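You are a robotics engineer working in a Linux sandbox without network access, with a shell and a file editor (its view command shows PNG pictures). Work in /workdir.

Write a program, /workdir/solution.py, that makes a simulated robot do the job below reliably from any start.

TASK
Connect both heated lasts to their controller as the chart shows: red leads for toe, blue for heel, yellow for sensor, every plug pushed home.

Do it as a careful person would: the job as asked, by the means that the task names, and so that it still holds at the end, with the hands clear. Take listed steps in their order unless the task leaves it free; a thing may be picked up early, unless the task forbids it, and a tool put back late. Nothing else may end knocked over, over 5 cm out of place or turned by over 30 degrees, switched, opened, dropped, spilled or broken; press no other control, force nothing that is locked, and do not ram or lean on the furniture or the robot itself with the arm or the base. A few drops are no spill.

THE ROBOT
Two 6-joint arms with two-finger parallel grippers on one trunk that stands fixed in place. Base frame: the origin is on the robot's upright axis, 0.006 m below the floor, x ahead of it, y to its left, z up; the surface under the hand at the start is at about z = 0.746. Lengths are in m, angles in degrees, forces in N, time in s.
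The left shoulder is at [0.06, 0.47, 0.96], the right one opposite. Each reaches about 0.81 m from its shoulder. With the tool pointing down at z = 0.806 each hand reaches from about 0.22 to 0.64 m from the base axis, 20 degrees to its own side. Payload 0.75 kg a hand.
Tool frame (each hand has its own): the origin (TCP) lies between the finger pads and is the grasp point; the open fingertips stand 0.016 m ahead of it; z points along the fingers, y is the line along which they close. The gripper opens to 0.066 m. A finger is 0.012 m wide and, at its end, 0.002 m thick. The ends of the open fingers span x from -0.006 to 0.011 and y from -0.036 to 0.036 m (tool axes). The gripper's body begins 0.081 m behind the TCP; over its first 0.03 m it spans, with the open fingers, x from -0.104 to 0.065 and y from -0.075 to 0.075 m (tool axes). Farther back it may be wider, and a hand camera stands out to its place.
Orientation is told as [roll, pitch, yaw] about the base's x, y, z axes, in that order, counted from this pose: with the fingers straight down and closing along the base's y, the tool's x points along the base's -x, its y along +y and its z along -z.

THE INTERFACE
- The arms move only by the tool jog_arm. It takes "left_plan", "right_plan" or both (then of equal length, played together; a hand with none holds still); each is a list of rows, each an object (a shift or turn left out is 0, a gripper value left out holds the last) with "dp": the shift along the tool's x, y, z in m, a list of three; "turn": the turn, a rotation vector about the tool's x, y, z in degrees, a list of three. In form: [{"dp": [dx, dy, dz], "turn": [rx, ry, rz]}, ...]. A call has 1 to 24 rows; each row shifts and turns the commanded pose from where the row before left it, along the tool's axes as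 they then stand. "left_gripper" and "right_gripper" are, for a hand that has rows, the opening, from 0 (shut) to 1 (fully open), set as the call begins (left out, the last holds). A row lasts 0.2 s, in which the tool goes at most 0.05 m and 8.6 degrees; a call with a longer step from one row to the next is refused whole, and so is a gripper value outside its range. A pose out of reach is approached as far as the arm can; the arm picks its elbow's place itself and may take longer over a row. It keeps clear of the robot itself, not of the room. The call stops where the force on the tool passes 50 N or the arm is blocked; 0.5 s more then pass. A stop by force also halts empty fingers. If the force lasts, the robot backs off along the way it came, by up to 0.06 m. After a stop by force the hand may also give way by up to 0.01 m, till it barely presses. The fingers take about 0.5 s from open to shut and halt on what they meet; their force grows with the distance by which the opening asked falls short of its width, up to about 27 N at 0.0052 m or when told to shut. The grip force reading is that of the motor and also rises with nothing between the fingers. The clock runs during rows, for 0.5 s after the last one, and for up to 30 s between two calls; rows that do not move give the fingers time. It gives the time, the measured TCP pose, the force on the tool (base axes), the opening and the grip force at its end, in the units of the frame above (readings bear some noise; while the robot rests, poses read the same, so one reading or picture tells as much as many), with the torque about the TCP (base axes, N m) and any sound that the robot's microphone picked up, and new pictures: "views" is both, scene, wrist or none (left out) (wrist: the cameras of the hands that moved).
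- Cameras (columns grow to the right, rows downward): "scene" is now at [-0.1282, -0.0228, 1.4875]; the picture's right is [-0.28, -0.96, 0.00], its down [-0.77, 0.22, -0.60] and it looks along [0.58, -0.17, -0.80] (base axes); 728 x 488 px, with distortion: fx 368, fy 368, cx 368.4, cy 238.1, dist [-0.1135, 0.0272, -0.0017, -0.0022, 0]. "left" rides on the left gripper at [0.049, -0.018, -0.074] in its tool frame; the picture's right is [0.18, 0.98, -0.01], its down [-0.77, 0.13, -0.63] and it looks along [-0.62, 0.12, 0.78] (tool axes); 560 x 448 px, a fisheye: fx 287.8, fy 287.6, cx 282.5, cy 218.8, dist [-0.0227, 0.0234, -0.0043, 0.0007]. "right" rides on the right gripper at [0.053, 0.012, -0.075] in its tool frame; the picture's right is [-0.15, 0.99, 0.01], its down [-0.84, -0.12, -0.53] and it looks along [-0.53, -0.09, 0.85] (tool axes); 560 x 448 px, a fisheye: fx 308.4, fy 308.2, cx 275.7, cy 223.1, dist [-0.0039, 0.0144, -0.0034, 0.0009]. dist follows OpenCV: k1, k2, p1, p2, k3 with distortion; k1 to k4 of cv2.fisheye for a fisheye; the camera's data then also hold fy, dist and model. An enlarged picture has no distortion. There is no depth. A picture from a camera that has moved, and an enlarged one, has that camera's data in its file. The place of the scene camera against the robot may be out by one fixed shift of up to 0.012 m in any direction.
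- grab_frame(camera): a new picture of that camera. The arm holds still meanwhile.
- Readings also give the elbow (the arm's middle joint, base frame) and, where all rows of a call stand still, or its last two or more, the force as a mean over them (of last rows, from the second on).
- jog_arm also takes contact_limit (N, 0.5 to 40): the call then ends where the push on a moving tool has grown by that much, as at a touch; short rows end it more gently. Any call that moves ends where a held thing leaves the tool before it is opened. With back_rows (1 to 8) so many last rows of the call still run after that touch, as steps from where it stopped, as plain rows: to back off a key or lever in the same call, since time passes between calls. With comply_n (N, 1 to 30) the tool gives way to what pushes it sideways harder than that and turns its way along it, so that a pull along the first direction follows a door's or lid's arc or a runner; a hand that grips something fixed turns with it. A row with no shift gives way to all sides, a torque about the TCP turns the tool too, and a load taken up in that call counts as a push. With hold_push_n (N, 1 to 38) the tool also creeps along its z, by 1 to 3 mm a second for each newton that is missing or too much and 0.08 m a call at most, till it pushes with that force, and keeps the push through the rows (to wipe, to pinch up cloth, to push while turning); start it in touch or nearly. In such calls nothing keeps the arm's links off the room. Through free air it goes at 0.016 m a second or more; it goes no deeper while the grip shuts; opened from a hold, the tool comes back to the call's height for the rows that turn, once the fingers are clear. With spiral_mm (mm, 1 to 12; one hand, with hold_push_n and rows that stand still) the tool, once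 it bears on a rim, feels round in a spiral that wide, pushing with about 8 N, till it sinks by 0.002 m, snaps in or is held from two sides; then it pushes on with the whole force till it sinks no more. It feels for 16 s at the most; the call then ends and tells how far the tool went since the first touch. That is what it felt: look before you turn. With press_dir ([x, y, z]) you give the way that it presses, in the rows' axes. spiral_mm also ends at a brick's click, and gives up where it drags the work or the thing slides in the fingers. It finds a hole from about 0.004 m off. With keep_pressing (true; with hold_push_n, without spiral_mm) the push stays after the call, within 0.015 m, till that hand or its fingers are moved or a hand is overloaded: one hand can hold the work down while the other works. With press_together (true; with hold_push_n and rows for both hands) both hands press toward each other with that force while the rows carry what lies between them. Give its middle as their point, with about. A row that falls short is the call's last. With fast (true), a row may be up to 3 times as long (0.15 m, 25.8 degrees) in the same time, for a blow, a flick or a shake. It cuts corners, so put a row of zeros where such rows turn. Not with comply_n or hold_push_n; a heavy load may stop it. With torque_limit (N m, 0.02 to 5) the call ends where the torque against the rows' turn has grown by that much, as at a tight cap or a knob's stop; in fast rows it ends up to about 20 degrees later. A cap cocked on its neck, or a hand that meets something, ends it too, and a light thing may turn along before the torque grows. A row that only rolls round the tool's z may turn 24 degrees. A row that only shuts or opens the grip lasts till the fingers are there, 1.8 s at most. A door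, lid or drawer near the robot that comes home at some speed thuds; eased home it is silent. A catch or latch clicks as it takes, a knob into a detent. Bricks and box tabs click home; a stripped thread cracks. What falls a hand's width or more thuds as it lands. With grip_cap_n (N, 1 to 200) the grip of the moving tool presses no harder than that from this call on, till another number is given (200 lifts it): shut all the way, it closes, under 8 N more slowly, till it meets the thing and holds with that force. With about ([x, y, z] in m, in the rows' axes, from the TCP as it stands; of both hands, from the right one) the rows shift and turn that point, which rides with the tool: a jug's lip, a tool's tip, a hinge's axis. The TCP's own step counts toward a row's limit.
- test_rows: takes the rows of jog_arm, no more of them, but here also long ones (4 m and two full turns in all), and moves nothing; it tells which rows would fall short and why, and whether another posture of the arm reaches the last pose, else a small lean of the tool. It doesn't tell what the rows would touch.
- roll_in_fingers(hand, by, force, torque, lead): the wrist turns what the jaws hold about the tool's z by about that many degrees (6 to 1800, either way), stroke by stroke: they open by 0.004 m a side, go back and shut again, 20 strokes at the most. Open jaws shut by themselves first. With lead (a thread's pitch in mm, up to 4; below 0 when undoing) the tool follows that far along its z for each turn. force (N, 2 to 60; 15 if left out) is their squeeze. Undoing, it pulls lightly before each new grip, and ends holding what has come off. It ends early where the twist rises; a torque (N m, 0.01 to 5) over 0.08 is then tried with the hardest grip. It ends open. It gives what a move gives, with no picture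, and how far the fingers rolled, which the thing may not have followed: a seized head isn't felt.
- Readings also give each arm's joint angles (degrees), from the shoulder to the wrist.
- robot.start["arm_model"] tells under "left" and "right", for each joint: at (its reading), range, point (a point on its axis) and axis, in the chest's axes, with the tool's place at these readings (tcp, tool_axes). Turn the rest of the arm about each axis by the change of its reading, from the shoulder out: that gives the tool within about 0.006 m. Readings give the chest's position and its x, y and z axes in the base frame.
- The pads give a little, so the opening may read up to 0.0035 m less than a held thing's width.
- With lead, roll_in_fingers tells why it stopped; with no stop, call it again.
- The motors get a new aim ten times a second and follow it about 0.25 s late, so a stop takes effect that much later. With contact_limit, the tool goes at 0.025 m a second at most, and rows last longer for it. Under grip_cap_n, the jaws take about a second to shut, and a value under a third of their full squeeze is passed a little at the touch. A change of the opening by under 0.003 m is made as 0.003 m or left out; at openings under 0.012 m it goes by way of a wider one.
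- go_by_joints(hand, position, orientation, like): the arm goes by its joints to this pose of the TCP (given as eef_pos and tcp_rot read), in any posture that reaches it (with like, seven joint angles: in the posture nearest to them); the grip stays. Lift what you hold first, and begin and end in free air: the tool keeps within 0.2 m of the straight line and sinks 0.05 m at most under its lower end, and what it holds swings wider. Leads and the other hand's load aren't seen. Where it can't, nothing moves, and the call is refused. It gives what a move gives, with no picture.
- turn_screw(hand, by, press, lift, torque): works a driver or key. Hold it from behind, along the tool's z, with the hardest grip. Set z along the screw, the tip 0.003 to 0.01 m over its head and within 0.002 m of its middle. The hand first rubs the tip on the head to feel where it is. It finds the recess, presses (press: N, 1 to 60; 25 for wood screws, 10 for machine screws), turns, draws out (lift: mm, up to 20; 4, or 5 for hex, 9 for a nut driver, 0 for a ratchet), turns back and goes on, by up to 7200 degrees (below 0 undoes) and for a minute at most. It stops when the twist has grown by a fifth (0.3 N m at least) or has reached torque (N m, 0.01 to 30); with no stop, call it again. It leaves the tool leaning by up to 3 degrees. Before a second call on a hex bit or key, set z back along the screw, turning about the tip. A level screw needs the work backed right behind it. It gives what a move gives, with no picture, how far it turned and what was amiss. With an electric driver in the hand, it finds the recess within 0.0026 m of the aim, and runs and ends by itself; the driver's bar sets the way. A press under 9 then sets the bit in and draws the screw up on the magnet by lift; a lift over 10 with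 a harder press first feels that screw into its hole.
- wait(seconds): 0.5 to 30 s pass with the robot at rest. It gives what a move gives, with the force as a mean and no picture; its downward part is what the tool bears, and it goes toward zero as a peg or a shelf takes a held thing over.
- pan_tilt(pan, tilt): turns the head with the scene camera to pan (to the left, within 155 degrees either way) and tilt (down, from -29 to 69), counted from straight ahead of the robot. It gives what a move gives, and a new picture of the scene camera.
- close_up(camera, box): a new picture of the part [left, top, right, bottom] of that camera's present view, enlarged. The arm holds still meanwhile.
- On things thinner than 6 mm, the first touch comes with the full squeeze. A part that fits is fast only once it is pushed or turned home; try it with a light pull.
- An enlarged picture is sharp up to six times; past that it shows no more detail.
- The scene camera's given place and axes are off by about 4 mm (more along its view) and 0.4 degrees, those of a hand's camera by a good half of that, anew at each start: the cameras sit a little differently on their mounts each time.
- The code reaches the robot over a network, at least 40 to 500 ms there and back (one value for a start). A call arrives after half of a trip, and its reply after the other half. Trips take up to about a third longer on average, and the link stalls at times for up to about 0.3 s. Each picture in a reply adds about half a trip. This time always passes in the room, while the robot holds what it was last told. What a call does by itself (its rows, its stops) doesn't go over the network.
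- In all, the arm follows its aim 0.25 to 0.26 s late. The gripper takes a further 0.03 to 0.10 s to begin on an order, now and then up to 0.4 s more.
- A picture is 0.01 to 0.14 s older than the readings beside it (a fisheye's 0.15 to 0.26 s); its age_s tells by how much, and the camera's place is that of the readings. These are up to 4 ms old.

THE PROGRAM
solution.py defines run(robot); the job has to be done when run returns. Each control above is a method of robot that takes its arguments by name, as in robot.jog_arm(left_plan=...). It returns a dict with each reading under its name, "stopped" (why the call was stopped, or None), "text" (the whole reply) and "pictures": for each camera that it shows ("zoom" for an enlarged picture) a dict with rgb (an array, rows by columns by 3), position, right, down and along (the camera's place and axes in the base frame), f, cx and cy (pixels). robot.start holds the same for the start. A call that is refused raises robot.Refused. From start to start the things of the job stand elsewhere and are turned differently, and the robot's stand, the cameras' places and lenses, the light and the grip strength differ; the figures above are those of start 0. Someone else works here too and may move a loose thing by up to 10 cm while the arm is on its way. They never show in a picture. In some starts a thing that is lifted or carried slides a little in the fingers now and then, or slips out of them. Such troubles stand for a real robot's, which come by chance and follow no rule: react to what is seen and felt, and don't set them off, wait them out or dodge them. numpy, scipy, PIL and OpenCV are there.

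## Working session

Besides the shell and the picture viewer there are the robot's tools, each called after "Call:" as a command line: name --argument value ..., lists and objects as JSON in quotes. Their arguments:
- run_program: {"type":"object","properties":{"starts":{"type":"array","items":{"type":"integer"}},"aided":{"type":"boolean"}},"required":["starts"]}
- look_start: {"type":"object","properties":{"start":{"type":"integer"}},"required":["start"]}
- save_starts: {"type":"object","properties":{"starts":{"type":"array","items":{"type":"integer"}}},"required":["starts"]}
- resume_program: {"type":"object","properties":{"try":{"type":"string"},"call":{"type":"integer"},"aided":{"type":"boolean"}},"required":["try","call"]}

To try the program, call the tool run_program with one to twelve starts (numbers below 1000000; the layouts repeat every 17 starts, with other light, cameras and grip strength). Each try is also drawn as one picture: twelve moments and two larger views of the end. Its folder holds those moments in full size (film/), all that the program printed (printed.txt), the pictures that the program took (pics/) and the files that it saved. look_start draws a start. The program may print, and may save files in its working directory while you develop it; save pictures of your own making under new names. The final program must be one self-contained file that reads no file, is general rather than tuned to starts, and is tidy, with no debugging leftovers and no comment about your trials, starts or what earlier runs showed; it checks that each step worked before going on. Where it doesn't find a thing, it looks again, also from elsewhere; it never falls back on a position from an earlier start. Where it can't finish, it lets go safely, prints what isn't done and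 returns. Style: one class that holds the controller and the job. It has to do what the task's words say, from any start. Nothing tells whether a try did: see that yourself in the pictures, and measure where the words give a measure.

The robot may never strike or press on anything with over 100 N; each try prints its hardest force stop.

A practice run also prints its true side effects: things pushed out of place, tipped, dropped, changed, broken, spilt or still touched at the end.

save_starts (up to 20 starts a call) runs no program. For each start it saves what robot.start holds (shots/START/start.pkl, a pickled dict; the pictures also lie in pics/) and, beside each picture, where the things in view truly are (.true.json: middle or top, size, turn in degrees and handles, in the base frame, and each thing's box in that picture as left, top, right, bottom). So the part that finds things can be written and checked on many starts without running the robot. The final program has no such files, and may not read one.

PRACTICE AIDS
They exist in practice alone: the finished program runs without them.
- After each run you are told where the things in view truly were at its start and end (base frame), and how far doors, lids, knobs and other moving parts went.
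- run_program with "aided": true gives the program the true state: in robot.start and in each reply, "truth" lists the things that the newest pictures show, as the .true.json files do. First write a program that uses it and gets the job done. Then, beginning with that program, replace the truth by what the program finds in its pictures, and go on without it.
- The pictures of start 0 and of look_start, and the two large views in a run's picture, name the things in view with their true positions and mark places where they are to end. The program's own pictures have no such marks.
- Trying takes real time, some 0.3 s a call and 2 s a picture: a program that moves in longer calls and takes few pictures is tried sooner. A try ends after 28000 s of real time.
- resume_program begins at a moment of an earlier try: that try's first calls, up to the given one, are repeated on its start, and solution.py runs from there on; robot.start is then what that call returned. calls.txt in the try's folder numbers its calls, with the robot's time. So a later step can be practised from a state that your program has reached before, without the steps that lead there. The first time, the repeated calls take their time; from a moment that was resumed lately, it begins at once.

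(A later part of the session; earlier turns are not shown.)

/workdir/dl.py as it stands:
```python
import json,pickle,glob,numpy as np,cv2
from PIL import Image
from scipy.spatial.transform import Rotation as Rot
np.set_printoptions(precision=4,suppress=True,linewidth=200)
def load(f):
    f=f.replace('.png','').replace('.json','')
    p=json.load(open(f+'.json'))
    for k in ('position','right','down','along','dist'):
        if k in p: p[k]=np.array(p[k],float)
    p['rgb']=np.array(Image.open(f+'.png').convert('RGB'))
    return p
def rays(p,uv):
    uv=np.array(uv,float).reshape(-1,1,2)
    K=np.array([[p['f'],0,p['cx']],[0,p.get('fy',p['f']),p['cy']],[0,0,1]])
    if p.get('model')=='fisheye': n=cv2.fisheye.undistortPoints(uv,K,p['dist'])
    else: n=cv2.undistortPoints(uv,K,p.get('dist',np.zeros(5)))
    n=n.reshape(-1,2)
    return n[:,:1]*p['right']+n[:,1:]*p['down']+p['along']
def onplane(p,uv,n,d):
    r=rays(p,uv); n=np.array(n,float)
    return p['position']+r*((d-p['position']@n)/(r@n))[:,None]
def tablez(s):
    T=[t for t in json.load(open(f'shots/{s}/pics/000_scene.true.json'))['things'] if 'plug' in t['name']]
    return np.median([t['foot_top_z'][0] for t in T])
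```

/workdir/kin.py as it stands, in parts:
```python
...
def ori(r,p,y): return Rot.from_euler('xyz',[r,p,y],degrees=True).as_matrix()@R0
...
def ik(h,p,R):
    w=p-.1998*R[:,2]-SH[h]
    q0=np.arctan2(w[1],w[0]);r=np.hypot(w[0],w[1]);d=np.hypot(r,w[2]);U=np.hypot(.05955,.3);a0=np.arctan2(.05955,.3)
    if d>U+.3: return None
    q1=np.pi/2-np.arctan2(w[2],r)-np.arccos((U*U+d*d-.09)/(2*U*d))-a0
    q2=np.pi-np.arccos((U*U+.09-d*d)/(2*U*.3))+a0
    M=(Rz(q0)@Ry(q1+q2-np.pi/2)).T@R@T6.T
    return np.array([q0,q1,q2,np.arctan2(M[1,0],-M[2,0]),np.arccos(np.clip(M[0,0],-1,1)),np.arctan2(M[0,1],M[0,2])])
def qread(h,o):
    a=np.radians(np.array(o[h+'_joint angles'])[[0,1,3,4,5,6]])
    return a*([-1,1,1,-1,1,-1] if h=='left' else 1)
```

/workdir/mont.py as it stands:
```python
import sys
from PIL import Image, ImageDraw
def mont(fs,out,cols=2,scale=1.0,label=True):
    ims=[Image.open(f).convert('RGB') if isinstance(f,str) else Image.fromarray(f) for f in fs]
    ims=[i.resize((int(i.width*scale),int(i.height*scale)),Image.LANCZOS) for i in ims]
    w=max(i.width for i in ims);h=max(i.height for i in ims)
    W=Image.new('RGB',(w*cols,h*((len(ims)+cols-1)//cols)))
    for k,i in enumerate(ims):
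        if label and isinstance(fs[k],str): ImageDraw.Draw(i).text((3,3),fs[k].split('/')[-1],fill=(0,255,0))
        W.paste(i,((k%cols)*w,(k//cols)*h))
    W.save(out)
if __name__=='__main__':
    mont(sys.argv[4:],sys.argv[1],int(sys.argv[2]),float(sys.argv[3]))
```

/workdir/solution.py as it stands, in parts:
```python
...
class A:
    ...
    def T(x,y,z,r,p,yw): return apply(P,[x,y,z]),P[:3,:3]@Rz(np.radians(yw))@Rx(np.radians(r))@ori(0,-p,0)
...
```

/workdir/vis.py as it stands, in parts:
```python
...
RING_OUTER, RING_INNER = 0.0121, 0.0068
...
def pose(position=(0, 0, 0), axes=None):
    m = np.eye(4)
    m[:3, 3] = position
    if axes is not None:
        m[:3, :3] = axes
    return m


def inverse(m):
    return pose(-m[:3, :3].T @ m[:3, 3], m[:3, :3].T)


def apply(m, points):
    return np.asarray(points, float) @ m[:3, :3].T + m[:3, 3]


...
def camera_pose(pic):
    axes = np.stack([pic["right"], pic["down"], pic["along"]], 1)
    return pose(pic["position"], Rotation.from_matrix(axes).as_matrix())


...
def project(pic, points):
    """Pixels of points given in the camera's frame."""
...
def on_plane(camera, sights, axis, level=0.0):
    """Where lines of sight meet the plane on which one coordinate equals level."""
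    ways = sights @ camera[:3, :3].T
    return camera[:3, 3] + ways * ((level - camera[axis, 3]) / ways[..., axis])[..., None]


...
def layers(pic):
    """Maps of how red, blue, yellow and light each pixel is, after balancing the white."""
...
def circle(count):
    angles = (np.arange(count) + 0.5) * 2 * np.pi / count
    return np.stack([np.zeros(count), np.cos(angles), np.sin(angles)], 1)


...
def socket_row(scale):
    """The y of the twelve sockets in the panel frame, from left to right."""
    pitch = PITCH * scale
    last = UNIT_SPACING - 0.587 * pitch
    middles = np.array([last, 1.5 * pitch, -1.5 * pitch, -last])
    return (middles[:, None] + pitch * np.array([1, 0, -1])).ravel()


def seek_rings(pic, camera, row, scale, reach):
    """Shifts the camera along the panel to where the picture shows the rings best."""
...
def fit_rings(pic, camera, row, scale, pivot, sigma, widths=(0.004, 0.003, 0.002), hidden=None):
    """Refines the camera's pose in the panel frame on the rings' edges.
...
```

Call:
run_program --starts '[25,9,12]' --aided true

```text
start 25: the program ran to its end; ended at 261 s after 161 calls; force stops 0; side effects: none; picture: runs/006_start25/film.png
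truly, at the start (base frame, m): red lead middle [0.289, 0.281, 0.736]; red plug middle [0.292, 0.452, 0.74], turned -110.0 degrees; red plug middle [0.291, 0.111, 0.74], turned -79.0 degrees; blue lead middle [0.348, 0.193, 0.738]; blue plug middle [0.357, 0.354, 0.74], turned -127.0 degrees; blue plug middle [0.433, 0.048, 0.74], turned 94.0 degrees; yellow lead middle [0.349, 0.268, 0.736]; yellow plug middle [0.398, 0.438, 0.74], turned -37.0 degrees; yellow plug middle [0.33, 0.093, 0.74], turned -105.0 degrees; red lead middle [0.308, -0.179, 0.736]; red plug middle [0.255, -0.034, 0.74], turned -11.0 degrees; red plug middle [0.253, -0.326, 0.74], turned -169.0 degrees; blue lead middle [0.438, -0.223, 0.736]; blue plug middle [0.427, -0.05, 0.74], turned -70.0 degrees; blue plug middle [0.46, -0.398, 0.74], turned -165.0 degrees; yellow lead middle [0.38, -0.281, 0.736]
truly, at the end (base frame, m): red lead middle [0.289, 0.281, 0.736]; red plug middle [0.292, 0.452, 0.74], turned -110.0 degrees; red plug middle [0.291, 0.111, 0.74], turned -79.0 degrees; blue lead middle [0.348, 0.193, 0.738]; blue plug middle [0.357, 0.354, 0.74], turned -127.0 degrees; blue plug middle [0.433, 0.048, 0.74], turned 94.0 degrees; yellow lead middle [0.349, 0.268, 0.736]; yellow plug middle [0.398, 0.438, 0.74], turned -37.0 degrees; yellow plug middle [0.33, 0.093, 0.74], turned -105.0 degrees; red lead middle [0.308, -0.179, 0.736]; red plug middle [0.255, -0.034, 0.74], turned -11.0 degrees; red plug middle [0.253, -0.326, 0.74], turned -169.0 degrees; blue lead middle [0.438, -0.223, 0.736]; blue plug middle [0.427, -0.05, 0.74], turned -70.0 degrees; blue plug middle [0.46, -0.398, 0.74], turned -165.0 degrees; yellow lead middle [0.38, -0.281, 0.736]
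0.96  0.37  0.4  -0.06] [-1.7, 3.7, -4.1] 0.066 0.1  []
150  [417.7 272.  818.7] [1.2, -33.8, -1.1] lag [ 0.03 -1.41  0.25  0.98  0.05 -1.41] [6.6, -6.5, -4.3] 0.066 0.1  []
151  [412.9 274.1 821.9] [0.8, -13.9, -0.2] lag [ 0.22 -0.34 -0.8  -0.06 -0.33  0.27] [-8.1, 3.3, 1.8] 0.066 0.1  []
152  [359.6 276.  822.3] [1.0, -34.0, -0.2] lag [-0.56 -0.88  0.14  1.44  0.02 -1.56] [5.6, -6.2, -3.4] 0.066 0.0  []
153  [308.  272.4 854.1] [0.3, -34.1, -30.8] lag [-0.11 -0.69  0.11  3.32  0.24 -3.97] [4.4, -5.8, -0.1] 0.066 0.0  []
154  [309.3 136.5 852. ] [1.6, -35.1, 28.9] lag [-0.41 -0.17 -1.25 -0.01  0.36 -0.41] [-2.5, 9.4, 2.0] 0.066 0.0  []
155  [309.6  40.5 850.7] [1.4, -35.2, 29.5] lag [-0.27 -0.22 -1.34  0.06  0.32  0.24] [-3.0, 12.8, 0.7] 0.066 0.1  []
156  [306.   36.  843.5] [1.3, -33.3, -30.5] lag [ 0.24 -1.61  0.11  0.8  -0.48 -0.4 ] [3.2, -9.0, -4.5] 0.066 0.0  []
157  [354.8  38.1 830.4] [1.3, -34.4, -1.0] lag [ 0.27 -0.25 -1.    0.14  0.06 -0.03] [-3.1, 5.5, 3.0] 0.066 0.1  []
.........................................................................................................................................................................................................................................................................................................................................................................................................................................................................................................................................................................................................................................................................................................................................................................................................................................................................................................................................................................................................................................................................................................................................................................................................................................................................................................................................................................................................................................................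...................................................................................................

start 9: the program crashed; ended at 124 s after 86 calls; force stops 0; side effects: none; picture: runs/006_start9/film.png
truly, at the start (base frame, m): red lead middle [0.361, 0.228, 0.753]; red plug middle [0.399, 0.391, 0.756], turned 164.0 degrees; red plug middle [0.342, 0.061, 0.756], turned -15.0 degrees; blue lead middle [0.517, 0.16, 0.751]; blue plug middle [0.514, 0.332, 0.754], turned -58.0 degrees; blue plug middle [0.517, -0.014, 0.754], turned -112.0 degrees; yellow lead middle [0.355, 0.179, 0.752]; yellow plug middle [0.346, 0.354, 0.755], turned -73.0 degrees; yellow plug middle [0.343, 0.003, 0.754], turned -141.0 degrees; red lead middle [0.36, -0.261, 0.752]; red plug middle [0.382, -0.091, 0.755], turned -78.0 degrees; red plug middle [0.328, -0.431, 0.754], turned -32.0 degrees; blue lead middle [0.383, -0.212, 0.757]; blue plug middle [0.47, -0.103, 0.755], turned -159.0 degrees; blue plug middle [0.44, -0.339, 0.755], turned -44.0 degrees; yellow lead middle [0.365, -0.3, 0.753]
truly, at the end (base frame, m): red lead middle [0.361, 0.228, 0.753]; red plug middle [0.399, 0.391, 0.756], turned 164.0 degrees; red plug middle [0.342, 0.061, 0.756], turned -15.0 degrees; blue lead middle [0.517, 0.16, 0.751]; blue plug middle [0.514, 0.332, 0.754], turned -58.0 degrees; blue plug middle [0.517, -0.014, 0.754], turned -112.0 degrees; yellow lead middle [0.355, 0.179, 0.752]; yellow plug middle [0.346, 0.354, 0.755], turned -73.0 degrees; yellow plug middle [0.343, 0.003, 0.754], turned -141.0 degrees; red lead middle [0.36, -0.261, 0.752]; red plug middle [0.382, -0.091, 0.755], turned -78.0 degrees; red plug middle [0.328, -0.431, 0.754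], turned -32.0 degrees; blue lead middle [0.383, -0.212, 0.757]; blue plug middle [0.47, -0.103, 0.755], turned -159.0 degrees; blue plug middle [0.44, -0.339, 0.755], turned -44.0 degrees; yellow lead middle [0.365, -0.3, 0.753]
0.1 ] [-0.3, 0.2, -4.9] 0.066 0.0  []
68  [441.4  41.5 780.4] [-13.5, -29.2, 6.9] lag [ 0.28 -0.37 -1.13  0.08 -0.05  0.27] [-5.9, 7.7, 4.1] 0.066 0.0  []
69  [445.5  40.8 782. ] [-13.6, -30.0, 6.0] lag [ 0.16 -1.   -0.6  -0.05  0.11  0.44] [-1.9, 1.5, 1.9] 0.066 0.0  []
70  [456.3  26.6 818.1] [-17.3, -33.4, 6.8] lag [-0.45 -2.44 -0.57  0.34 -0.25 -0.34] [0.3, 0.2, -6.3] 0.066 0.0  []
71  [455.5  32.1 812.8] [-17.1, -32.4, 7.8] lag [ 0.25 -0.77 -0.04  0.32  0.05 -0.25] [-1.4, 0.3, 2.7] 0.066 0.0  []
72  [453.8  35.7 808.5] [-16.8, -31.8, 8.5] lag [ 0.29 -0.62 -0.07 -0.1   0.02 -0.02] [1.3, -0.7, 3.5] 0.066 0.0  []
73  [445.9  32.8 804.3] [-14.0, -33.4, 2.4] lag [-0.31 -2.34  0.3   0.63 -0.29 -0.18] [7.1, -9.2, -5.5] 0.066 0.1  []
74  [438.5  43.4 781.5] [-11.7, -31.3, 2.5] lag [-0.31 -0.44 -0.28  0.03  0.16  0.04] [2.1, -2.0, 3.3] 0.066 0.0  []
75  [437.5  47.1 777.8] [-10.8, -31.3, 2.6] lag [-0.14 -0.84  0.19 -0.11 -0.19  0.07] [2.1, -0.6, 2.0] 0.066 0.1  []
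76  [440.7  35.  807.6] [-14.9, -32.0, 6.7] lag [-0.25 -2.13 -0.78  0.25 -0.2  -0.12] [0.3, 0.6, -5.2] 0.066 0.1  []
77  [440.2  37.8 804.8] [-14.5, -32.0, 6.6] lag [ 0.34 -0.92  0.31  0.52 -0.36 -0.46] [1.2, -3.0, 1.1] 0.066 0.0  []
78  [437.   40.5 788.3] [-13.2, -30.6, 6.0] lag [ 0.23 -0.66 -0.56  0.63 -0.38 -0.44] [-6.2, 8.9, 4.0] 0.066 0.0  []
79  [441.3  34.3 806.9] [-16.4, -30.3, 7.9] lag [ 0.43 -2.29 -0.68  0.01 -0.4  -0.14] [-0.5, -0.5, -5.6] 0.066 0.0  []
80  [437.1  39.  789.7] [-14.1, -30.0, 5.5] lag [-0.46 -0.49 -0.01  0.29 -0.09  0.02] [-0.1, -0.9, 2.4] 0.066 0.0  []
81  [433.   46.9 782.2] [-13.2, -28.5, 6.8] lag [ 0.37 -1.36  0.39  0.47 -0.38 -0.38] [3.0, -4.0, -1.5] 0.066 0.1  []
Traceback (most recent call last):
  File "solution.py", line 375, in run
    a.qgo(q,int(rng.choice([1,2,4,6])),tail=int(rng.choice([0,2])))
    ~~~~~^^^^^^^^^^^^^^^^^^^^^^^^^^^^^^^^^^^^^^^^^^^^^^^^^^^^^^^^^^
  File "solution.py", line 343, in qgo
    s.o=s.r.jog_arm(**{s.h+'_plan':rs},**kw);s.o['n']=n
        ~~~~~~~~~~~^^^^^^^^^^^^^^^^^^^^^^^^^
Refused: row 1 steps farther than a row can; nothing moved

start 12: the program crashed; ended at 133 s after 86 calls; force stops 0; side effects: none; picture: runs/006_start12/film.png
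truly, at the start (base frame, m): red lead middle [0.303, 0.15, 0.73]; red plug middle [0.388, 0.291, 0.738], turned -135.0 degrees; red plug middle [0.291, -0.013, 0.738], turned 70.0 degrees; blue lead middle [0.501, 0.133, 0.736]; blue plug middle [0.603, 0.272, 0.738], turned 176.0 degrees; blue plug middle [0.421, -0.02, 0.738], turned 23.0 degrees; yellow lead middle [0.518, 0.182, 0.734]; yellow plug middle [0.56, 0.351, 0.738], turned -142.0 degrees; yellow plug middle [0.501, 0.01, 0.738], turned -101.0 degrees; red lead middle [0.363, -0.292, 0.734]; red plug middle [0.422, -0.128, 0.738], turned -89.0 degrees; red plug middle [0.298, -0.45, 0.738], turned -130.0 degrees; blue lead middle [0.333, -0.216, 0.734]; blue plug middle [0.401, -0.056, 0.738], turned -56.0 degrees; blue plug middle [0.282, -0.383, 0.738], turned -133.0 degrees; yellow lead middle [0.441, -0.337, 0.734]
truly, at the end (base frame, m): red lead middle [0.303, 0.15, 0.73]; red plug middle [0.388, 0.291, 0.738], turned -135.0 degrees; red plug middle [0.291, -0.013, 0.738], turned 70.0 degrees; blue lead middle [0.501, 0.133, 0.736]; blue plug middle [0.603, 0.272, 0.738], turned 176.0 degrees; blue plug middle [0.421, -0.02, 0.738], turned 23.0 degrees; yellow lead middle [0.518, 0.182, 0.734]; yellow plug middle [0.501, 0.01, 0.738], turned -101.0 degrees; red lead middle [0.363, -0.292, 0.734]; red plug middle [0.422, -0.128, 0.738], turned -89.0 degrees; red plug middle [0.298, -0.45, 0.738], turned -130.0 degrees; blue lead middle [0.333, -0.216, 0.734]; blue plug middle [0.401, -0.056, 0.738], turned -56.0 degrees; blue plug middle [0.282, -0.383, 0.738], turned -133.0 degrees; yellow lead middle [0.441, -0.337, 0.734]; yellow plug middle [0.451, -0.172, 0.738], turned -64.0 degrees
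5, -5.3] 0.066 0.0  []
68  [467.8   8.  759.6] [-14.2, -28.5, -3.0] lag [ 0.14 -0.55 -1.01  0.03  0.08 -0.05] [-7.2, 8.2, 4.1] 0.066 0.1  []
69  [471.3   9.4 760.1] [-13.6, -29.3, -4.6] lag [ 0.09 -0.94 -0.68  0.5  -0.21 -0.67] [-2.7, 2.8, 1.0] 0.066 0.0  []
70  [481.8  -8.2 802.7] [-17.6, -33.1, -2.5] lag [-0.38 -2.18 -0.71  0.83 -0.23 -0.66] [2.4, -3.0, -4.9] 0.066 0.1  []
71  [481.6  -0.5 795.2] [-17.2, -31.9, -1.7] lag [ 0.06 -0.77 -0.43  0.27  0.2  -0.43] [2.7, -3.3, 2.2] 0.066 0.0  []
72  [479.9   3.4 790. ] [-17.0, -31.1, -1.0] lag [ 0.27 -0.6  -0.15 -0.12  0.05  0.04] [1.1, -1.3, 3.8] 0.066 0.0  []
73  [472.5  -0.  786.8] [-13.8, -33.2, -7.6] lag [-0.45 -2.18 -0.24  0.53  0.03 -0.8 ] [9.3, -11.5, -5.6] 0.066 0.0  []
74  [463.4  10.7 760.8] [-11.7, -30.3, -7.8] lag [-0.3  -0.43 -0.38  0.41  0.11 -0.67] [-0.3, 0.0, 3.0] 0.066 0.1  []
75  [460.7  14.5 756.6] [-10.9, -29.6, -7.9] lag [-0.23 -0.64  0.    0.85 -0.2  -0.99] [1.8, -1.9, 3.0] 0.066 0.1  []
76  [464.9   0.7 788.1] [-15.2, -30.9, -3.2] lag [-0.39 -1.97 -1.52  0.45  0.42 -0.54] [2.0, -2.0, -4.5] 0.066 0.0  []
77  [465.8   7.  782.8] [-14.8, -30.5, -3.2] lag [-0.05 -0.95 -0.14  0.82 -0.05 -0.95] [2.4, -4.2, 2.5] 0.066 0.2  []
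78  [463.5  11.4 764.8] [-14.0, -29.1, -3.6] lag [ 0.06 -0.53 -0.95  0.47  0.1  -0.49] [-2.6, 4.4, 4.3] 0.066 0.0  []
79  [468.8  -1.  790.5] [-17.7, -29.6, -1.2] lag [ 0.1  -2.23 -0.82  1.01 -0.08 -0.96] [-1.5, 0.6, -7.1] 0.066 0.0  []
80  [463.    3.  771.9] [-15.5, -28.9, -3.5] lag [-0.26 -0.52  0.13  0.62 -0.34 -0.28] [0.4, -0.6, 2.3] 0.066 0.0  []
81  [457.9  12.7 760.9] [-14.7, -26.8, -2.5] lag [ 0.13 -1.36 -0.22  0.78  0.01 -0.94] [4.5, -6.8, -2.1] 0.066 0.1  []
Traceback (most recent call last):
  File "solution.py", line 375, in run
    a.qgo(q,int(rng.choice([1,2,4,6])),tail=int(rng.choice([0,2])))
    ~~~~~^^^^^^^^^^^^^^^^^^^^^^^^^^^^^^^^^^^^^^^^^^^^^^^^^^^^^^^^^^
  File "solution.py", line 343, in qgo
    s.o=s.r.jog_arm(**{s.h+'_plan':rs},**kw);s.o['n']=n
        ~~~~~~~~~~~^^^^^^^^^^^^^^^^^^^^^^^^^
Refused: row 1 steps farther than a row can; nothing moved
```

```bash
cd /workdir; cat > plot.py <<'E'
import numpy as np,cv2
def scat(x,y,c=None,title='',w=480,h=330,xl=None,yl=None,line=False):
    x=np.array(x,float);y=np.array(y,float)
    im=np.full((h,w,3),255,np.uint8)
    xl=xl or (x.min(),x.max());yl=yl or (y.min(),y.max())
    X=lambda v:int(40+(v-xl[0])/(xl[1]-xl[0]+1e-12)*(w-50));Y=lambda v:int(h-20-(v-yl[0])/(yl[1]-yl[0]+1e-12)*(h-40))
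    def ticks(a,b):
        s=10**np.floor(np.log10((b-a)/4+1e-12));s*=[k for k in (1,2,5,10) if (b-a)/(s*k)<=8][0];return np.arange(np.ceil(a/s),np.floor(b/s)+1)*s
    for t in ticks(*xl): cv2.line(im,(X(t),20),(X(t),h-20),(220,)*3);cv2.putText(im,'%g'%t,(X(t)-8,h-5),0,.35,(0,0,0))
    for t in ticks(*yl): cv2.line(im,(40,Y(t)),(w-10,Y(t)),(220,)*3);cv2.putText(im,'%g'%t,(2,Y(t)+4),0,.35,(0,0,0))
    cols=[(0,0,255),(255,0,0),(0,160,0),(0,0,0),(255,140,0),(200,0,200),(0,180,180)]
    for i in range(len(x)): cv2.circle(im,(X(x[i]),Y(y[i])),2,cols[0 if c is None else int(c[i])%7],-1)
    cv2.putText(im,title,(45,13),0,.45,(0,0,0));return im
E
python - <<'E'
import pickle
from kin import *
from plot import *
from mont import mont
ims=[]
L=pickle.load(open('runs/006_start25/leftlog.pkl','rb'))[2:147]
h='left'
q=np.degrees([ik(h,np.array(o[h+'_eef_pos']),ori(*o[h+'_tcp_rot'])) for p,R,o in L]);qr=np.degrees([qread(h,o) for p,R,o in L]);q[:,2:]=qr[:,2:]
c=np.degrees([ik(h,p,R) for p,R,o in L]);n=np.array([o['n'] for p,R,o in L])
for j in range(6):
    ims.append(scat(c[1:,j]-q[:-1,j],c[1:,j]-q[1:,j],[{1:1,2:4,3:2,4:0,6:3}[k] for k in n[1:]],f'J{j+1} lag vs demand (n: 1 red 2 or 3 gr 4 blue 6 blk)'))
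mont(ims,'v/a.png',3)
E
```

```text
(no output)
```

View /workdir/v/a.png

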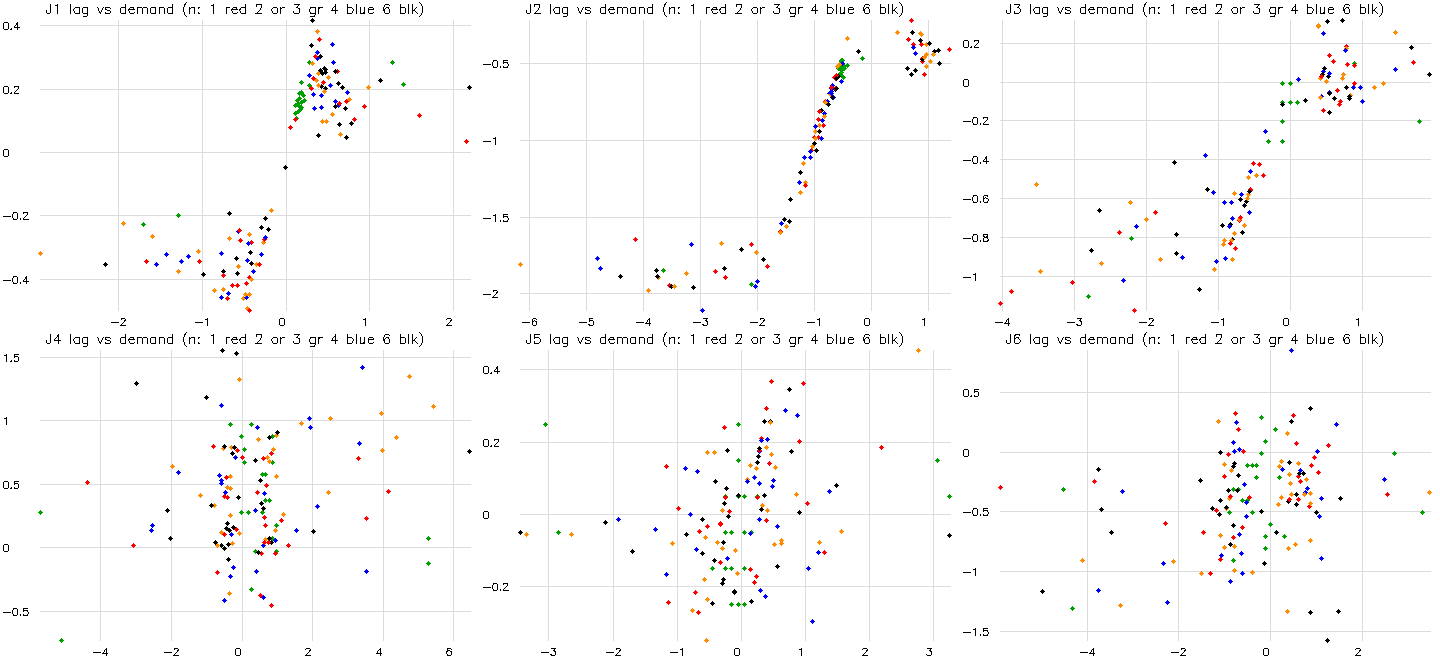

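```bash
cd /workdir; cat > an5.py <<'E'
from dl import *
from vis import *
from kin import *
from mont import mont
import sys
np.set_printoptions(precision=2,suppress=True,linewidth=200,sign=' ',floatmode='fixed')
def draw_rings(p,C,row,sc,im=None):
    im=p['rgb'].copy() if im is None else im
    for u in row:
        for r in (RING_OUTER,RING_INNER):
            for x in project(p,apply(inverse(C),circle(24)*r*sc+[0,u,0])):
                if abs(x).max()<3000: cv2.circle(im,tuple(np.round(x).astype(int).tolist()),0,(0,255,0),-1)
    return im
if __name__=='__main__':
  ims=[]
  for s in (25,9,12):
    d=f'runs/006_start{s}/';P,sc=pickle.load(open(d+'panel.pkl','rb'));row=socket_row(sc)
    L=pickle.load(open(d+'leftlog.pkl','rb'))
    fs=sorted(glob.glob(d+'pics/*_left.png'))[1:]
    L=L[2:27]+(L[147:] if s==25 else [])
    for i,(f,(pc,Rc,o)) in enumerate(zip(fs,L)):
        if s!=25 and i>12: break
        p=load(f);T=inverse(P)@pose(o['left_eef_pos'],ori(*o['left_tcp_rot']));C0=inverse(P)@camera_pose(p);M=inverse(T)@C0
        C=seek_rings(p,C0,row,sc,0.04)
        piv=on_plane(C,np.array([0,0,1.]),0)*[1,1,0]
        C,sh=fit_rings(p,C,row,sc,piv,[.015,.01,.01,.06,.06,.06],(0.007,0.005,0.004,0.003,0.003))
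        Tt=C@inverse(M)
        dq=np.degrees(Rot.from_matrix(Tt[:3,:3]@T[:3,:3].T).as_rotvec())
        far=apply(inverse(Tt),piv)
        print(i,np.degrees(qread('left',o)),'tcp',(Tt[:3,3]-T[:3,3])*1e3,'rot',dq,'far',(piv-apply(T,far))*1e3,'%.1f'%sh.sum())
        if i in (0,26,28,30): ims.append(draw_rings(p,C,row,sc))
  mont(ims,'v/a.png',3,0.8)
E
python an5.py
```

```text
0 [ -54.10   31.80  101.40   54.50   24.90 -105.00] tcp [-3.12  1.75  0.57] rot [-3.52  2.91  0.03] far [-5.08 -0.56 -3.80] 4.9
1 [ -52.90   31.90  101.40   54.70   24.60 -104.90] tcp [-3.25  1.60  0.32] rot [-3.51  2.92  0.12] far [-5.18 -0.55 -3.83] 4.9
2 [ -53.90   32.00  101.40   54.80   24.60 -105.30] tcp [-2.89  1.71  1.17] rot [-3.47  3.41  0.12] far [-5.15 -0.41 -4.00] 5.1
3 [ -55.50   31.90  101.50   54.80   24.70 -105.40] tcp [-3.40  1.93  0.50] rot [-3.43  2.89  0.03] far [-5.28 -0.25 -4.27] 4.6
4 [ -54.50   32.00  101.40   54.80   24.60 -105.30] tcp [-2.81  1.74  1.45] rot [-3.48  3.59  0.10] far [-5.19 -0.41 -4.17] 4.9
5 [ -54.40   33.50  101.50   55.10   24.50 -105.70] tcp [-1.17  0.41  0.25] rot [-0.42  3.38  0.32] far [-2.48  0.76 -5.20] 1.4
6 [ -54.40   33.40  101.50   54.40   24.70 -105.00] tcp [-3.78  1.52  0.06] rot [-3.43  2.53  0.21] far [-4.81  0.46 -4.09] 5.0
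7 [ -54.30   31.60  101.50   55.20   24.40 -105.50] tcp [-3.49  1.77  0.30] rot [-3.44  2.67  0.05] far [-5.40 -0.61 -3.73] 4.7
8 [ -54.40   31.90  101.60   55.10   24.50 -105.60] tcp [-3.30  1.71  1.34] rot [-3.48  3.47  0.10] far [-5.57 -0.40 -4.13] 4.9
9 [ -54.30   31.90  103.60   55.70   24.20 -106.10] tcp [-3.81  1.70  0.87] rot [-3.43  3.06  0.18] far [-5.23  0.42 -4.36] 4.8
10 [ -54.30   32.00  102.20   54.40   24.40 -105.10] tcp [-3.49  1.76  0.64] rot [-3.49  3.02  0.10] far [-5.24 -0.10 -4.26] 5.0
11 [ -54.40   32.00  100.50   55.40   24.40 -105.50] tcp [-3.01  2.05  1.08] rot [-3.45  3.20 -0.02] far [-5.45 -0.62 -3.57] 4.7
12 [ -54.30   32.00  101.30   55.10   24.60 -105.70] tcp [-3.65  1.60  0.48] rot [-3.48  2.93  0.04] far [-5.62 -0.67 -3.99] 4.7
13 [ -54.30   32.00  101.50   60.50   24.50 -105.90] tcp [-3.93  2.47 -0.67] rot [-3.38  3.06 -0.09] far [-6.17 -0.11 -4.81] 4.4
14 [ -54.30   32.00  101.70   56.10   24.30 -106.00] tcp [-3.39  1.60  0.60] rot [-3.45  3.30  0.07] far [-5.55 -0.56 -4.44] 4.9
15 [ -54.30   32.00  101.70   50.10   24.50 -105.60] tcp [-0.17 -0.52  2.39] rot [-0.54  3.79  0.16] far [-2.39 -0.57 -3.96] 1.3
16 [ -54.30   32.00  101.70   55.30   24.40 -105.80] tcp [-3.43  1.58  0.94] rot [-3.48  3.23  0.11] far [-5.53 -0.50 -4.08] 4.9
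17 [ -54.30   32.00  101.70   54.70   27.30 -105.20] tcp [-3.48  1.77 -0.11] rot [-3.49  2.91  0.10] far [-5.24 -0.18 -4.79] 4.6
18 [ -54.30   32.00  101.70   55.00   24.50 -105.40] tcp [-3.33  1.70  0.78] rot [-3.45  3.09  0.09] far [-5.30 -0.36 -4.05] 4.8
19 [ -54.30   32.00  101.70   55.40   21.20 -105.70] tcp [-3.54  1.79  1.13] rot [-3.37  2.94  0.14] far [-5.51 -0.26 -3.33] 4.9
20 [ -54.30   32.00  101.70   54.50   24.40 -105.10] tcp [-3.53  1.85  0.83] rot [-3.45  3.13  0.09] far [-5.50 -0.19 -4.08] 5.0
21 [ -54.30   32.00  101.70   54.50   24.70 -101.30] tcp [-3.30  1.88  0.34] rot [-3.52  2.91  0.07] far [-5.12 -0.22 -4.00] 4.3
22 [ -54.30   32.00  101.70   55.30   24.50 -105.50] tcp [-3.19  1.87  0.93] rot [-3.45  3.28  0.04] far [-5.30 -0.28 -4.18] 4.9
23 [ -54.30   32.00  101.70   54.60   24.40 -108.50] tcp [-2.86  1.33  2.38] rot [-3.40  3.97  0.32] far [-5.44 -0.35 -4.09] 5.0
24 [ -54.30   32.00  101.70   55.00   24.60 -105.80] tcp [-2.68  1.83  1.95] rot [-3.48  3.95  0.08] far [-5.21 -0.27 -4.27] 5.0
25 [ -51.50   30.30  110.30  102.90   11.20 -159.30] tcp [-8.68  7.29 -3.14] rot [-1.47  4.76  0.26] far [-10.82   7.09 -11.46] 4.3
26 [-53.90  30.20 104.10  50.30  36.60 -92.90] tcp [-3.59  1.41 -2.09] rot [-3.58  2.10  0.31] far [-4.77 -0.00 -6.11] 2.9
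27 [ -39.00   16.90  127.90   69.70   22.40 -101.30] tcp [-5.52  2.15 -2.06] rot [-3.59  2.42  0.50] far [-7.12  0.73 -6.63] 3.7
28 [-33.00  18.20 116.40  14.30  35.00 -43.90] tcp [ 5.59  2.34  2.76] rot [-3.55 -0.41  1.44] far [ 5.70  1.73  2.87] 3.0
29 [ -46.40   10.90  137.50   74.20   25.60 -113.80] tcp [-4.39  1.73  8.13] rot [-3.07  7.08  1.28] far [ -9.96   2.98 -12.12] 2.2
30 [-43.00  -4.90 149.50  74.00   7.40 -84.00] tcp [-6.48 -0.43  6.33] rot [-3.21  3.66  0.85] far [-9.95 -1.71 -1.22] 1.7
31 [ -68.90   26.50  102.00   38.60   64.80 -119.40] tcp [ 11.58   9.13   3.91] rot [-3.78  6.24 -2.03] far [  9.41  -1.79 -25.60] 1.1
32 [ -72.80   41.60   74.40   34.90   76.90 -114.80] tcp [-0.39  0.84  2.09] rot [-3.35  4.59 -0.02] far [ -5.35  -2.89 -22.47] 2.5
33 [-68.60  25.30 105.30  44.50  30.50 -73.70] tcp [-2.36  0.80  4.35] rot [-3.22  3.63  0.45] far [-5.77 -1.27 -3.36] 2.1
34 [-67.30  36.20  88.70  43.30  50.10 -93.80] tcp [ 0.32  1.02  6.65] rot [-3.32  6.12  0.07] far [ -5.08  -1.70 -10.84] 3.1
0 [-55.40  39.60  84.50  39.80  29.20 -86.30] tcp [-6.20 -9.76  8.18] rot [ 1.83  0.89 -1.94] far [ -6.98 -11.46   6.66] 3.9
1 [-54.00  39.70  84.50  39.70  29.40 -86.30] tcp [-5.39 -9.82  7.49] rot [ 1.74  0.86 -2.19] far [ -6.04 -11.72   6.23] 3.8
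2 [-55.00  39.70  84.60  40.00  29.30 -86.80] tcp [-5.39 -9.42  8.53] rot [ 1.69  1.25 -2.18] far [ -6.39 -11.59   6.51] 3.9
3 [-56.60  39.70  84.60  40.10  29.30 -86.80] tcp [-5.34 -9.40  9.83] rot [ 1.63  1.40 -2.10] far [ -6.55 -11.90   7.23] 3.3
4 [-55.50  39.70  84.60  40.10  29.20 -86.80] tcp [-6.60 -9.29  8.12] rot [ 1.95  1.29 -2.16] far [ -7.64 -11.43   5.90] 3.9
5 [-55.60  41.20  84.70  40.00  29.40 -87.00] tcp [-5.01 -9.60 10.81] rot [ 1.61  2.08 -2.34] far [ -6.09 -12.74   7.26] 3.4
6 [-55.60  41.20  84.70  40.20  29.50 -87.00] tcp [-5.66 -9.45  9.63] rot [ 1.64  1.62 -2.28] far [ -6.49 -12.50   6.87] 3.4
7 [-55.50  39.50  84.70  40.40  29.30 -87.10] tcp [-5.85 -9.80  8.36] rot [ 1.71  0.99 -2.08] far [ -6.70 -11.86   6.68] 4.0
8 [-55.50  39.60  84.70  39.80  29.20 -86.60] tcp [-6.03 -9.65  8.10] rot [ 1.75  0.68 -2.09] far [ -6.62 -11.77   6.92] 3.8
9 [-55.50  39.70  86.20  40.10  29.30 -87.10] tcp [-4.88 -9.56 10.72] rot [ 1.70  1.97 -2.22] far [ -6.14 -12.37   7.26] 3.5
10 [-55.50  39.70  85.20  39.70  29.20 -86.50] tcp [-4.81 -9.90 10.52] rot [ 1.75  2.10 -1.94] far [ -6.37 -11.91   6.95] 3.4
11 [-55.50  39.70  83.50  39.90  29.20 -86.50] tcp [-5.91 -9.87  8.72] rot [ 1.79  1.12 -1.91] far [ -7.01 -11.32   6.84] 3.9
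12 [-55.50  39.70  84.40  39.60  29.20 -86.60] tcp [ -5.29 -10.51   9.00] rot [ 1.65  0.55 -1.97] far [ -5.81 -12.41   8.03] 4.0
0 [-53.40  47.50  72.90  26.20  27.40 -63.90] tcp [ -2.17 -20.34   1.66] rot [ 4.74 -3.08 -5.78] far [  0.16 -26.41   6.80] 3.9
1 [-51.90  47.60  72.80  26.30  27.30 -64.00] tcp [ -1.44 -24.65   2.45] rot [ 0.16 -3.02 -0.87] far [  0.65 -25.78   6.75] 1.1
2 [-52.90  47.60  72.90  25.80  27.80 -64.00] tcp [ -1.48 -20.07   2.72] rot [ 4.66 -2.43 -5.90] far [  0.46 -26.23   6.80] 4.0
3 [-54.60  47.60  72.90  26.30  27.50 -64.30] tcp [ -0.93 -20.66   5.49] rot [ 4.56 -1.27 -5.76] far [  0.09 -27.45   7.79] 2.4
4 [-53.50  47.60  72.90  26.30  27.50 -64.30] tcp [ -1.38 -20.49   3.17] rot [ 4.66 -2.34 -5.80] far [  0.48 -26.72   7.17] 3.6
5 [-53.40  49.00  72.90  26.30  27.00 -64.40] tcp [ -1.55 -20.69   5.57] rot [ 4.51 -1.27 -5.92] far [ -0.73 -28.46   7.86] 3.2
6 [-53.40  49.10  72.90  25.70  27.60 -63.70] tcp [ -2.03 -20.95   3.74] rot [ 4.65 -2.11 -5.80] far [ -0.89 -28.95   7.56] 3.1
7 [-53.40  47.30  72.90  26.20  27.30 -64.10] tcp [ -1.03 -21.09   4.25] rot [ 4.78 -1.64 -5.62] far [  0.50 -26.41   7.09] 3.2
8 [-53.30  47.40  72.90  25.70  27.30 -63.60] tcp [ -1.00 -20.68   4.74] rot [ 4.63 -1.95 -5.72] far [  0.67 -26.34   8.02] 3.7
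9 [-53.30  47.40  74.50  26.20  27.40 -64.30] tcp [ -1.45 -21.10   4.23] rot [ 4.54 -1.96 -5.75] far [ -0.05 -28.44   7.84] 3.0
10 [-53.30  47.40  73.30  26.30  27.40 -64.30] tcp [ -2.66 -23.54   2.20] rot [ 5.32 -2.70 -4.30] far [ -0.58 -27.14   7.04] 2.1
11 [-53.30  47.50  71.10  25.90  27.50 -64.30] tcp [  2.19 -22.07   4.53] rot [-0.12 -2.07 -1.26] far [  4.13 -23.94   7.41] 1.1
12 [-53.30  47.60  72.40  25.70  27.30 -63.90] tcp [  2.90 -22.85   6.41] rot [-0.47 -1.20 -1.66] far [  3.95 -25.69   8.16] 1.1
```

View /workdir/v/a.png

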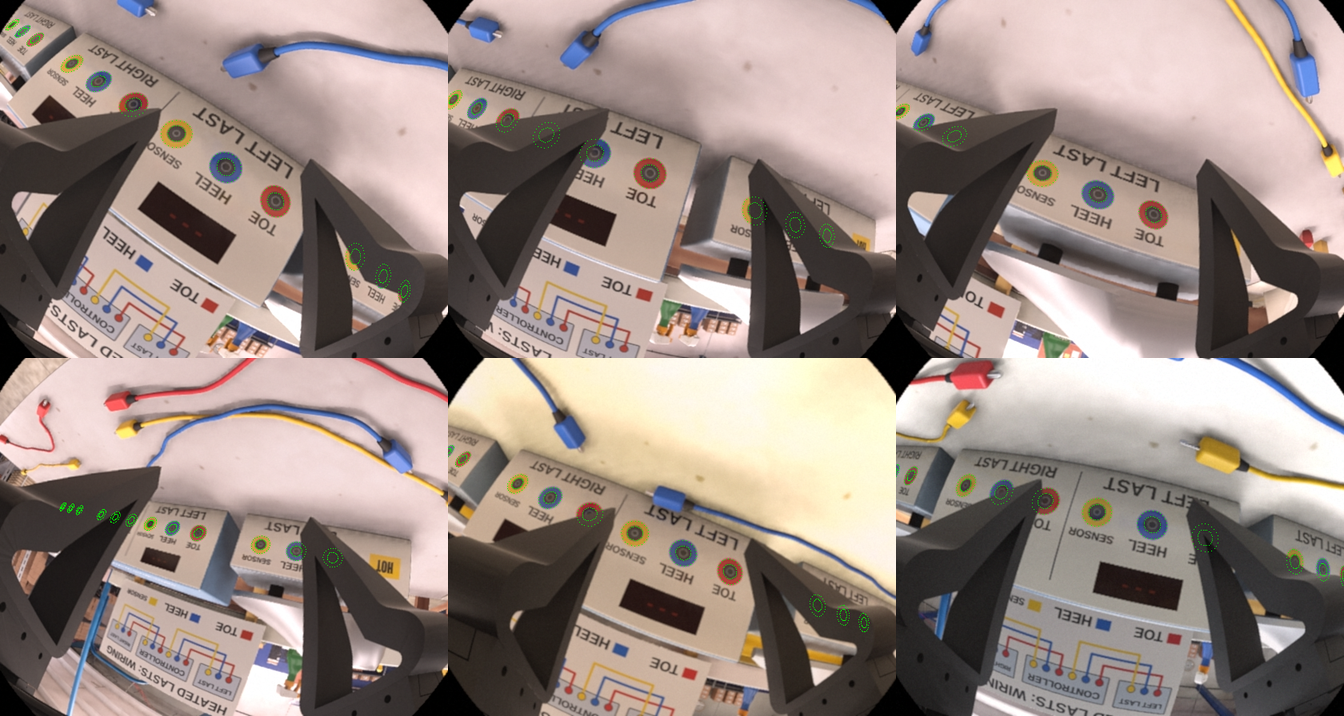

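```bash
cd /workdir
python - <<'E'
import pickle
from kin import *
from plot import *
from mont import mont
np.set_printoptions(precision=2,suppress=True,linewidth=200)
ims=[]
for s in (25,9,12):
  L=pickle.load(open(f'runs/006_start{s}/leftlog.pkl','rb'))[2:147]
  h='left'
  q=np.degrees([ik(h,np.array(o[h+'_eef_pos']),ori(*o[h+'_tcp_rot'])) for p,R,o in L]);qr=np.degrees([qread(h,o) for p,R,o in L]);print('ik-read',(q-qr).mean(0),(q-qr).std(0))
  q=qr
  c=np.degrees([ik(h,p,R) for p,R,o in L]);lag=c-q;dq=np.diff(q,axis=0)
  for j in range(6):
    m=abs(dq[:,j])>0.25
    A=np.c_[np.ones(m.sum()),np.sign(dq[m,j])];w=np.linalg.lstsq(A,lag[1:][m,j],rcond=None)[0];r=lag[1:][m,j]-A@w
    B=np.c_[A,np.delete(lag[1:][m],j,1)];w2=np.linalg.lstsq(B,lag[1:][m,j],rcond=None)[0]
    print(s,j+1,m.sum(),w,'%.3f'%r.std(),w2,'%.3f'%(lag[1:][m,j]-B@w2).std())
    if s==25 and j in(0,1,2,3,4): ims.append(scat(np.arange(len(m))[m],r,np.sign(dq[m,j])>0,f'J{j+1} resid vs t',w=300,h=220));
    if s==25 and j in(0,1,2,3,4): ims.append(scat(q[1:][m,j],r,np.sign(dq[m,j])>0,f'J{j+1} resid vs q',w=300,h=220))
mont(ims[::2]+ims[1::2],'v/a.png',5)
E
```

```text
ik-read [-0.01 -0.01  0.02  0.13  0.01 -0.18] [0.04 0.04 0.05 0.11 0.06 0.11]
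25 1 64 [-0.09  0.24] 0.070 [-0.04  0.24  0.02  0.01  0.   -0.23  0.06] 0.059
25 2 56 [-1.14  0.71] 0.105 [-1.18  0.72 -0.03 -0.08  0.01  0.07  0.03] 0.099
25 3 75 [-0.39  0.41] 0.156 [-0.51  0.46 -0.04 -0.02  0.   -0.25 -0.19] 0.125
25 4 118 [ 0.39 -0.09] 0.438 [-0.    0.03  0.01 -0.08  0.05 -0.22 -0.84] 0.235
25 5 90 [-0.    0.02] 0.153 [ 0.06  0.03 -0.14  0.02  0.03 -0.07  0.02] 0.145
25 6 117 [-0.4  -0.03] 0.412 [-0.03  0.1   0.05  0.04 -0.02 -0.83 -0.1 ] 0.215
ik-read [-0.01 -0.01  0.03  0.11 -0.   -0.15] [0.03 0.03 0.05 0.1  0.06 0.1 ]
9 1 25 [-0.03  0.27] 0.090 [-0.07  0.3  -0.02 -0.02 -0.11 -0.3   0.01] 0.062
9 2 26 [-1.32  0.83] 0.135 [-1.31  0.82  0.04 -0.08 -0.01  0.19  0.19] 0.099
9 3 41 [-0.46  0.45] 0.217 [-0.56  0.43 -0.05 -0.03 -0.09 -0.66 -0.16] 0.166
9 4 60 [0.22 0.03] 0.328 [ 0.13  0.13  0.19 -0.01  0.04  0.06 -0.96] 0.195
9 5 42 [-0.1   0.04] 0.211 [-0.13  0.05 -0.26  0.05 -0.26 -0.07  0.06] 0.163
9 6 62 [-0.09 -0.01] 0.297 [ 0.13  0.08  0.04  0.05  0.01 -0.68  0.09] 0.200
ik-read [-0.01 -0.02  0.04  0.11 -0.05 -0.16] [0.03 0.04 0.06 0.09 0.06 0.1 ]
12 1 38 [-0.12  0.19] 0.118 [ 0.04  0.2   0.01  0.06 -0.19 -0.17  0.06] 0.062
12 2 26 [-1.37  0.8 ] 0.129 [-1.34  0.81 -0.26 -0.07 -0.06  0.14  0.11] 0.097
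12 3 40 [-0.49  0.43] 0.229 [-0.57  0.41  0.19  0.02  0.13 -0.62 -0.02] 0.187
12 4 59 [ 0.47 -0.04] 0.293 [ 0.18  0.02 -0.05  0.01 -0.01 -0.08 -0.61] 0.225
12 5 55 [-0.14  0.01] 0.233 [-0.25 -0.01 -0.05  0.06 -0.26  0.05 -0.08] 0.211
12 6 53 [-0.49 -0.01] 0.362 [ 0.11  0.11  0.06  0.05  0.13 -0.91  0.12] 0.222
```

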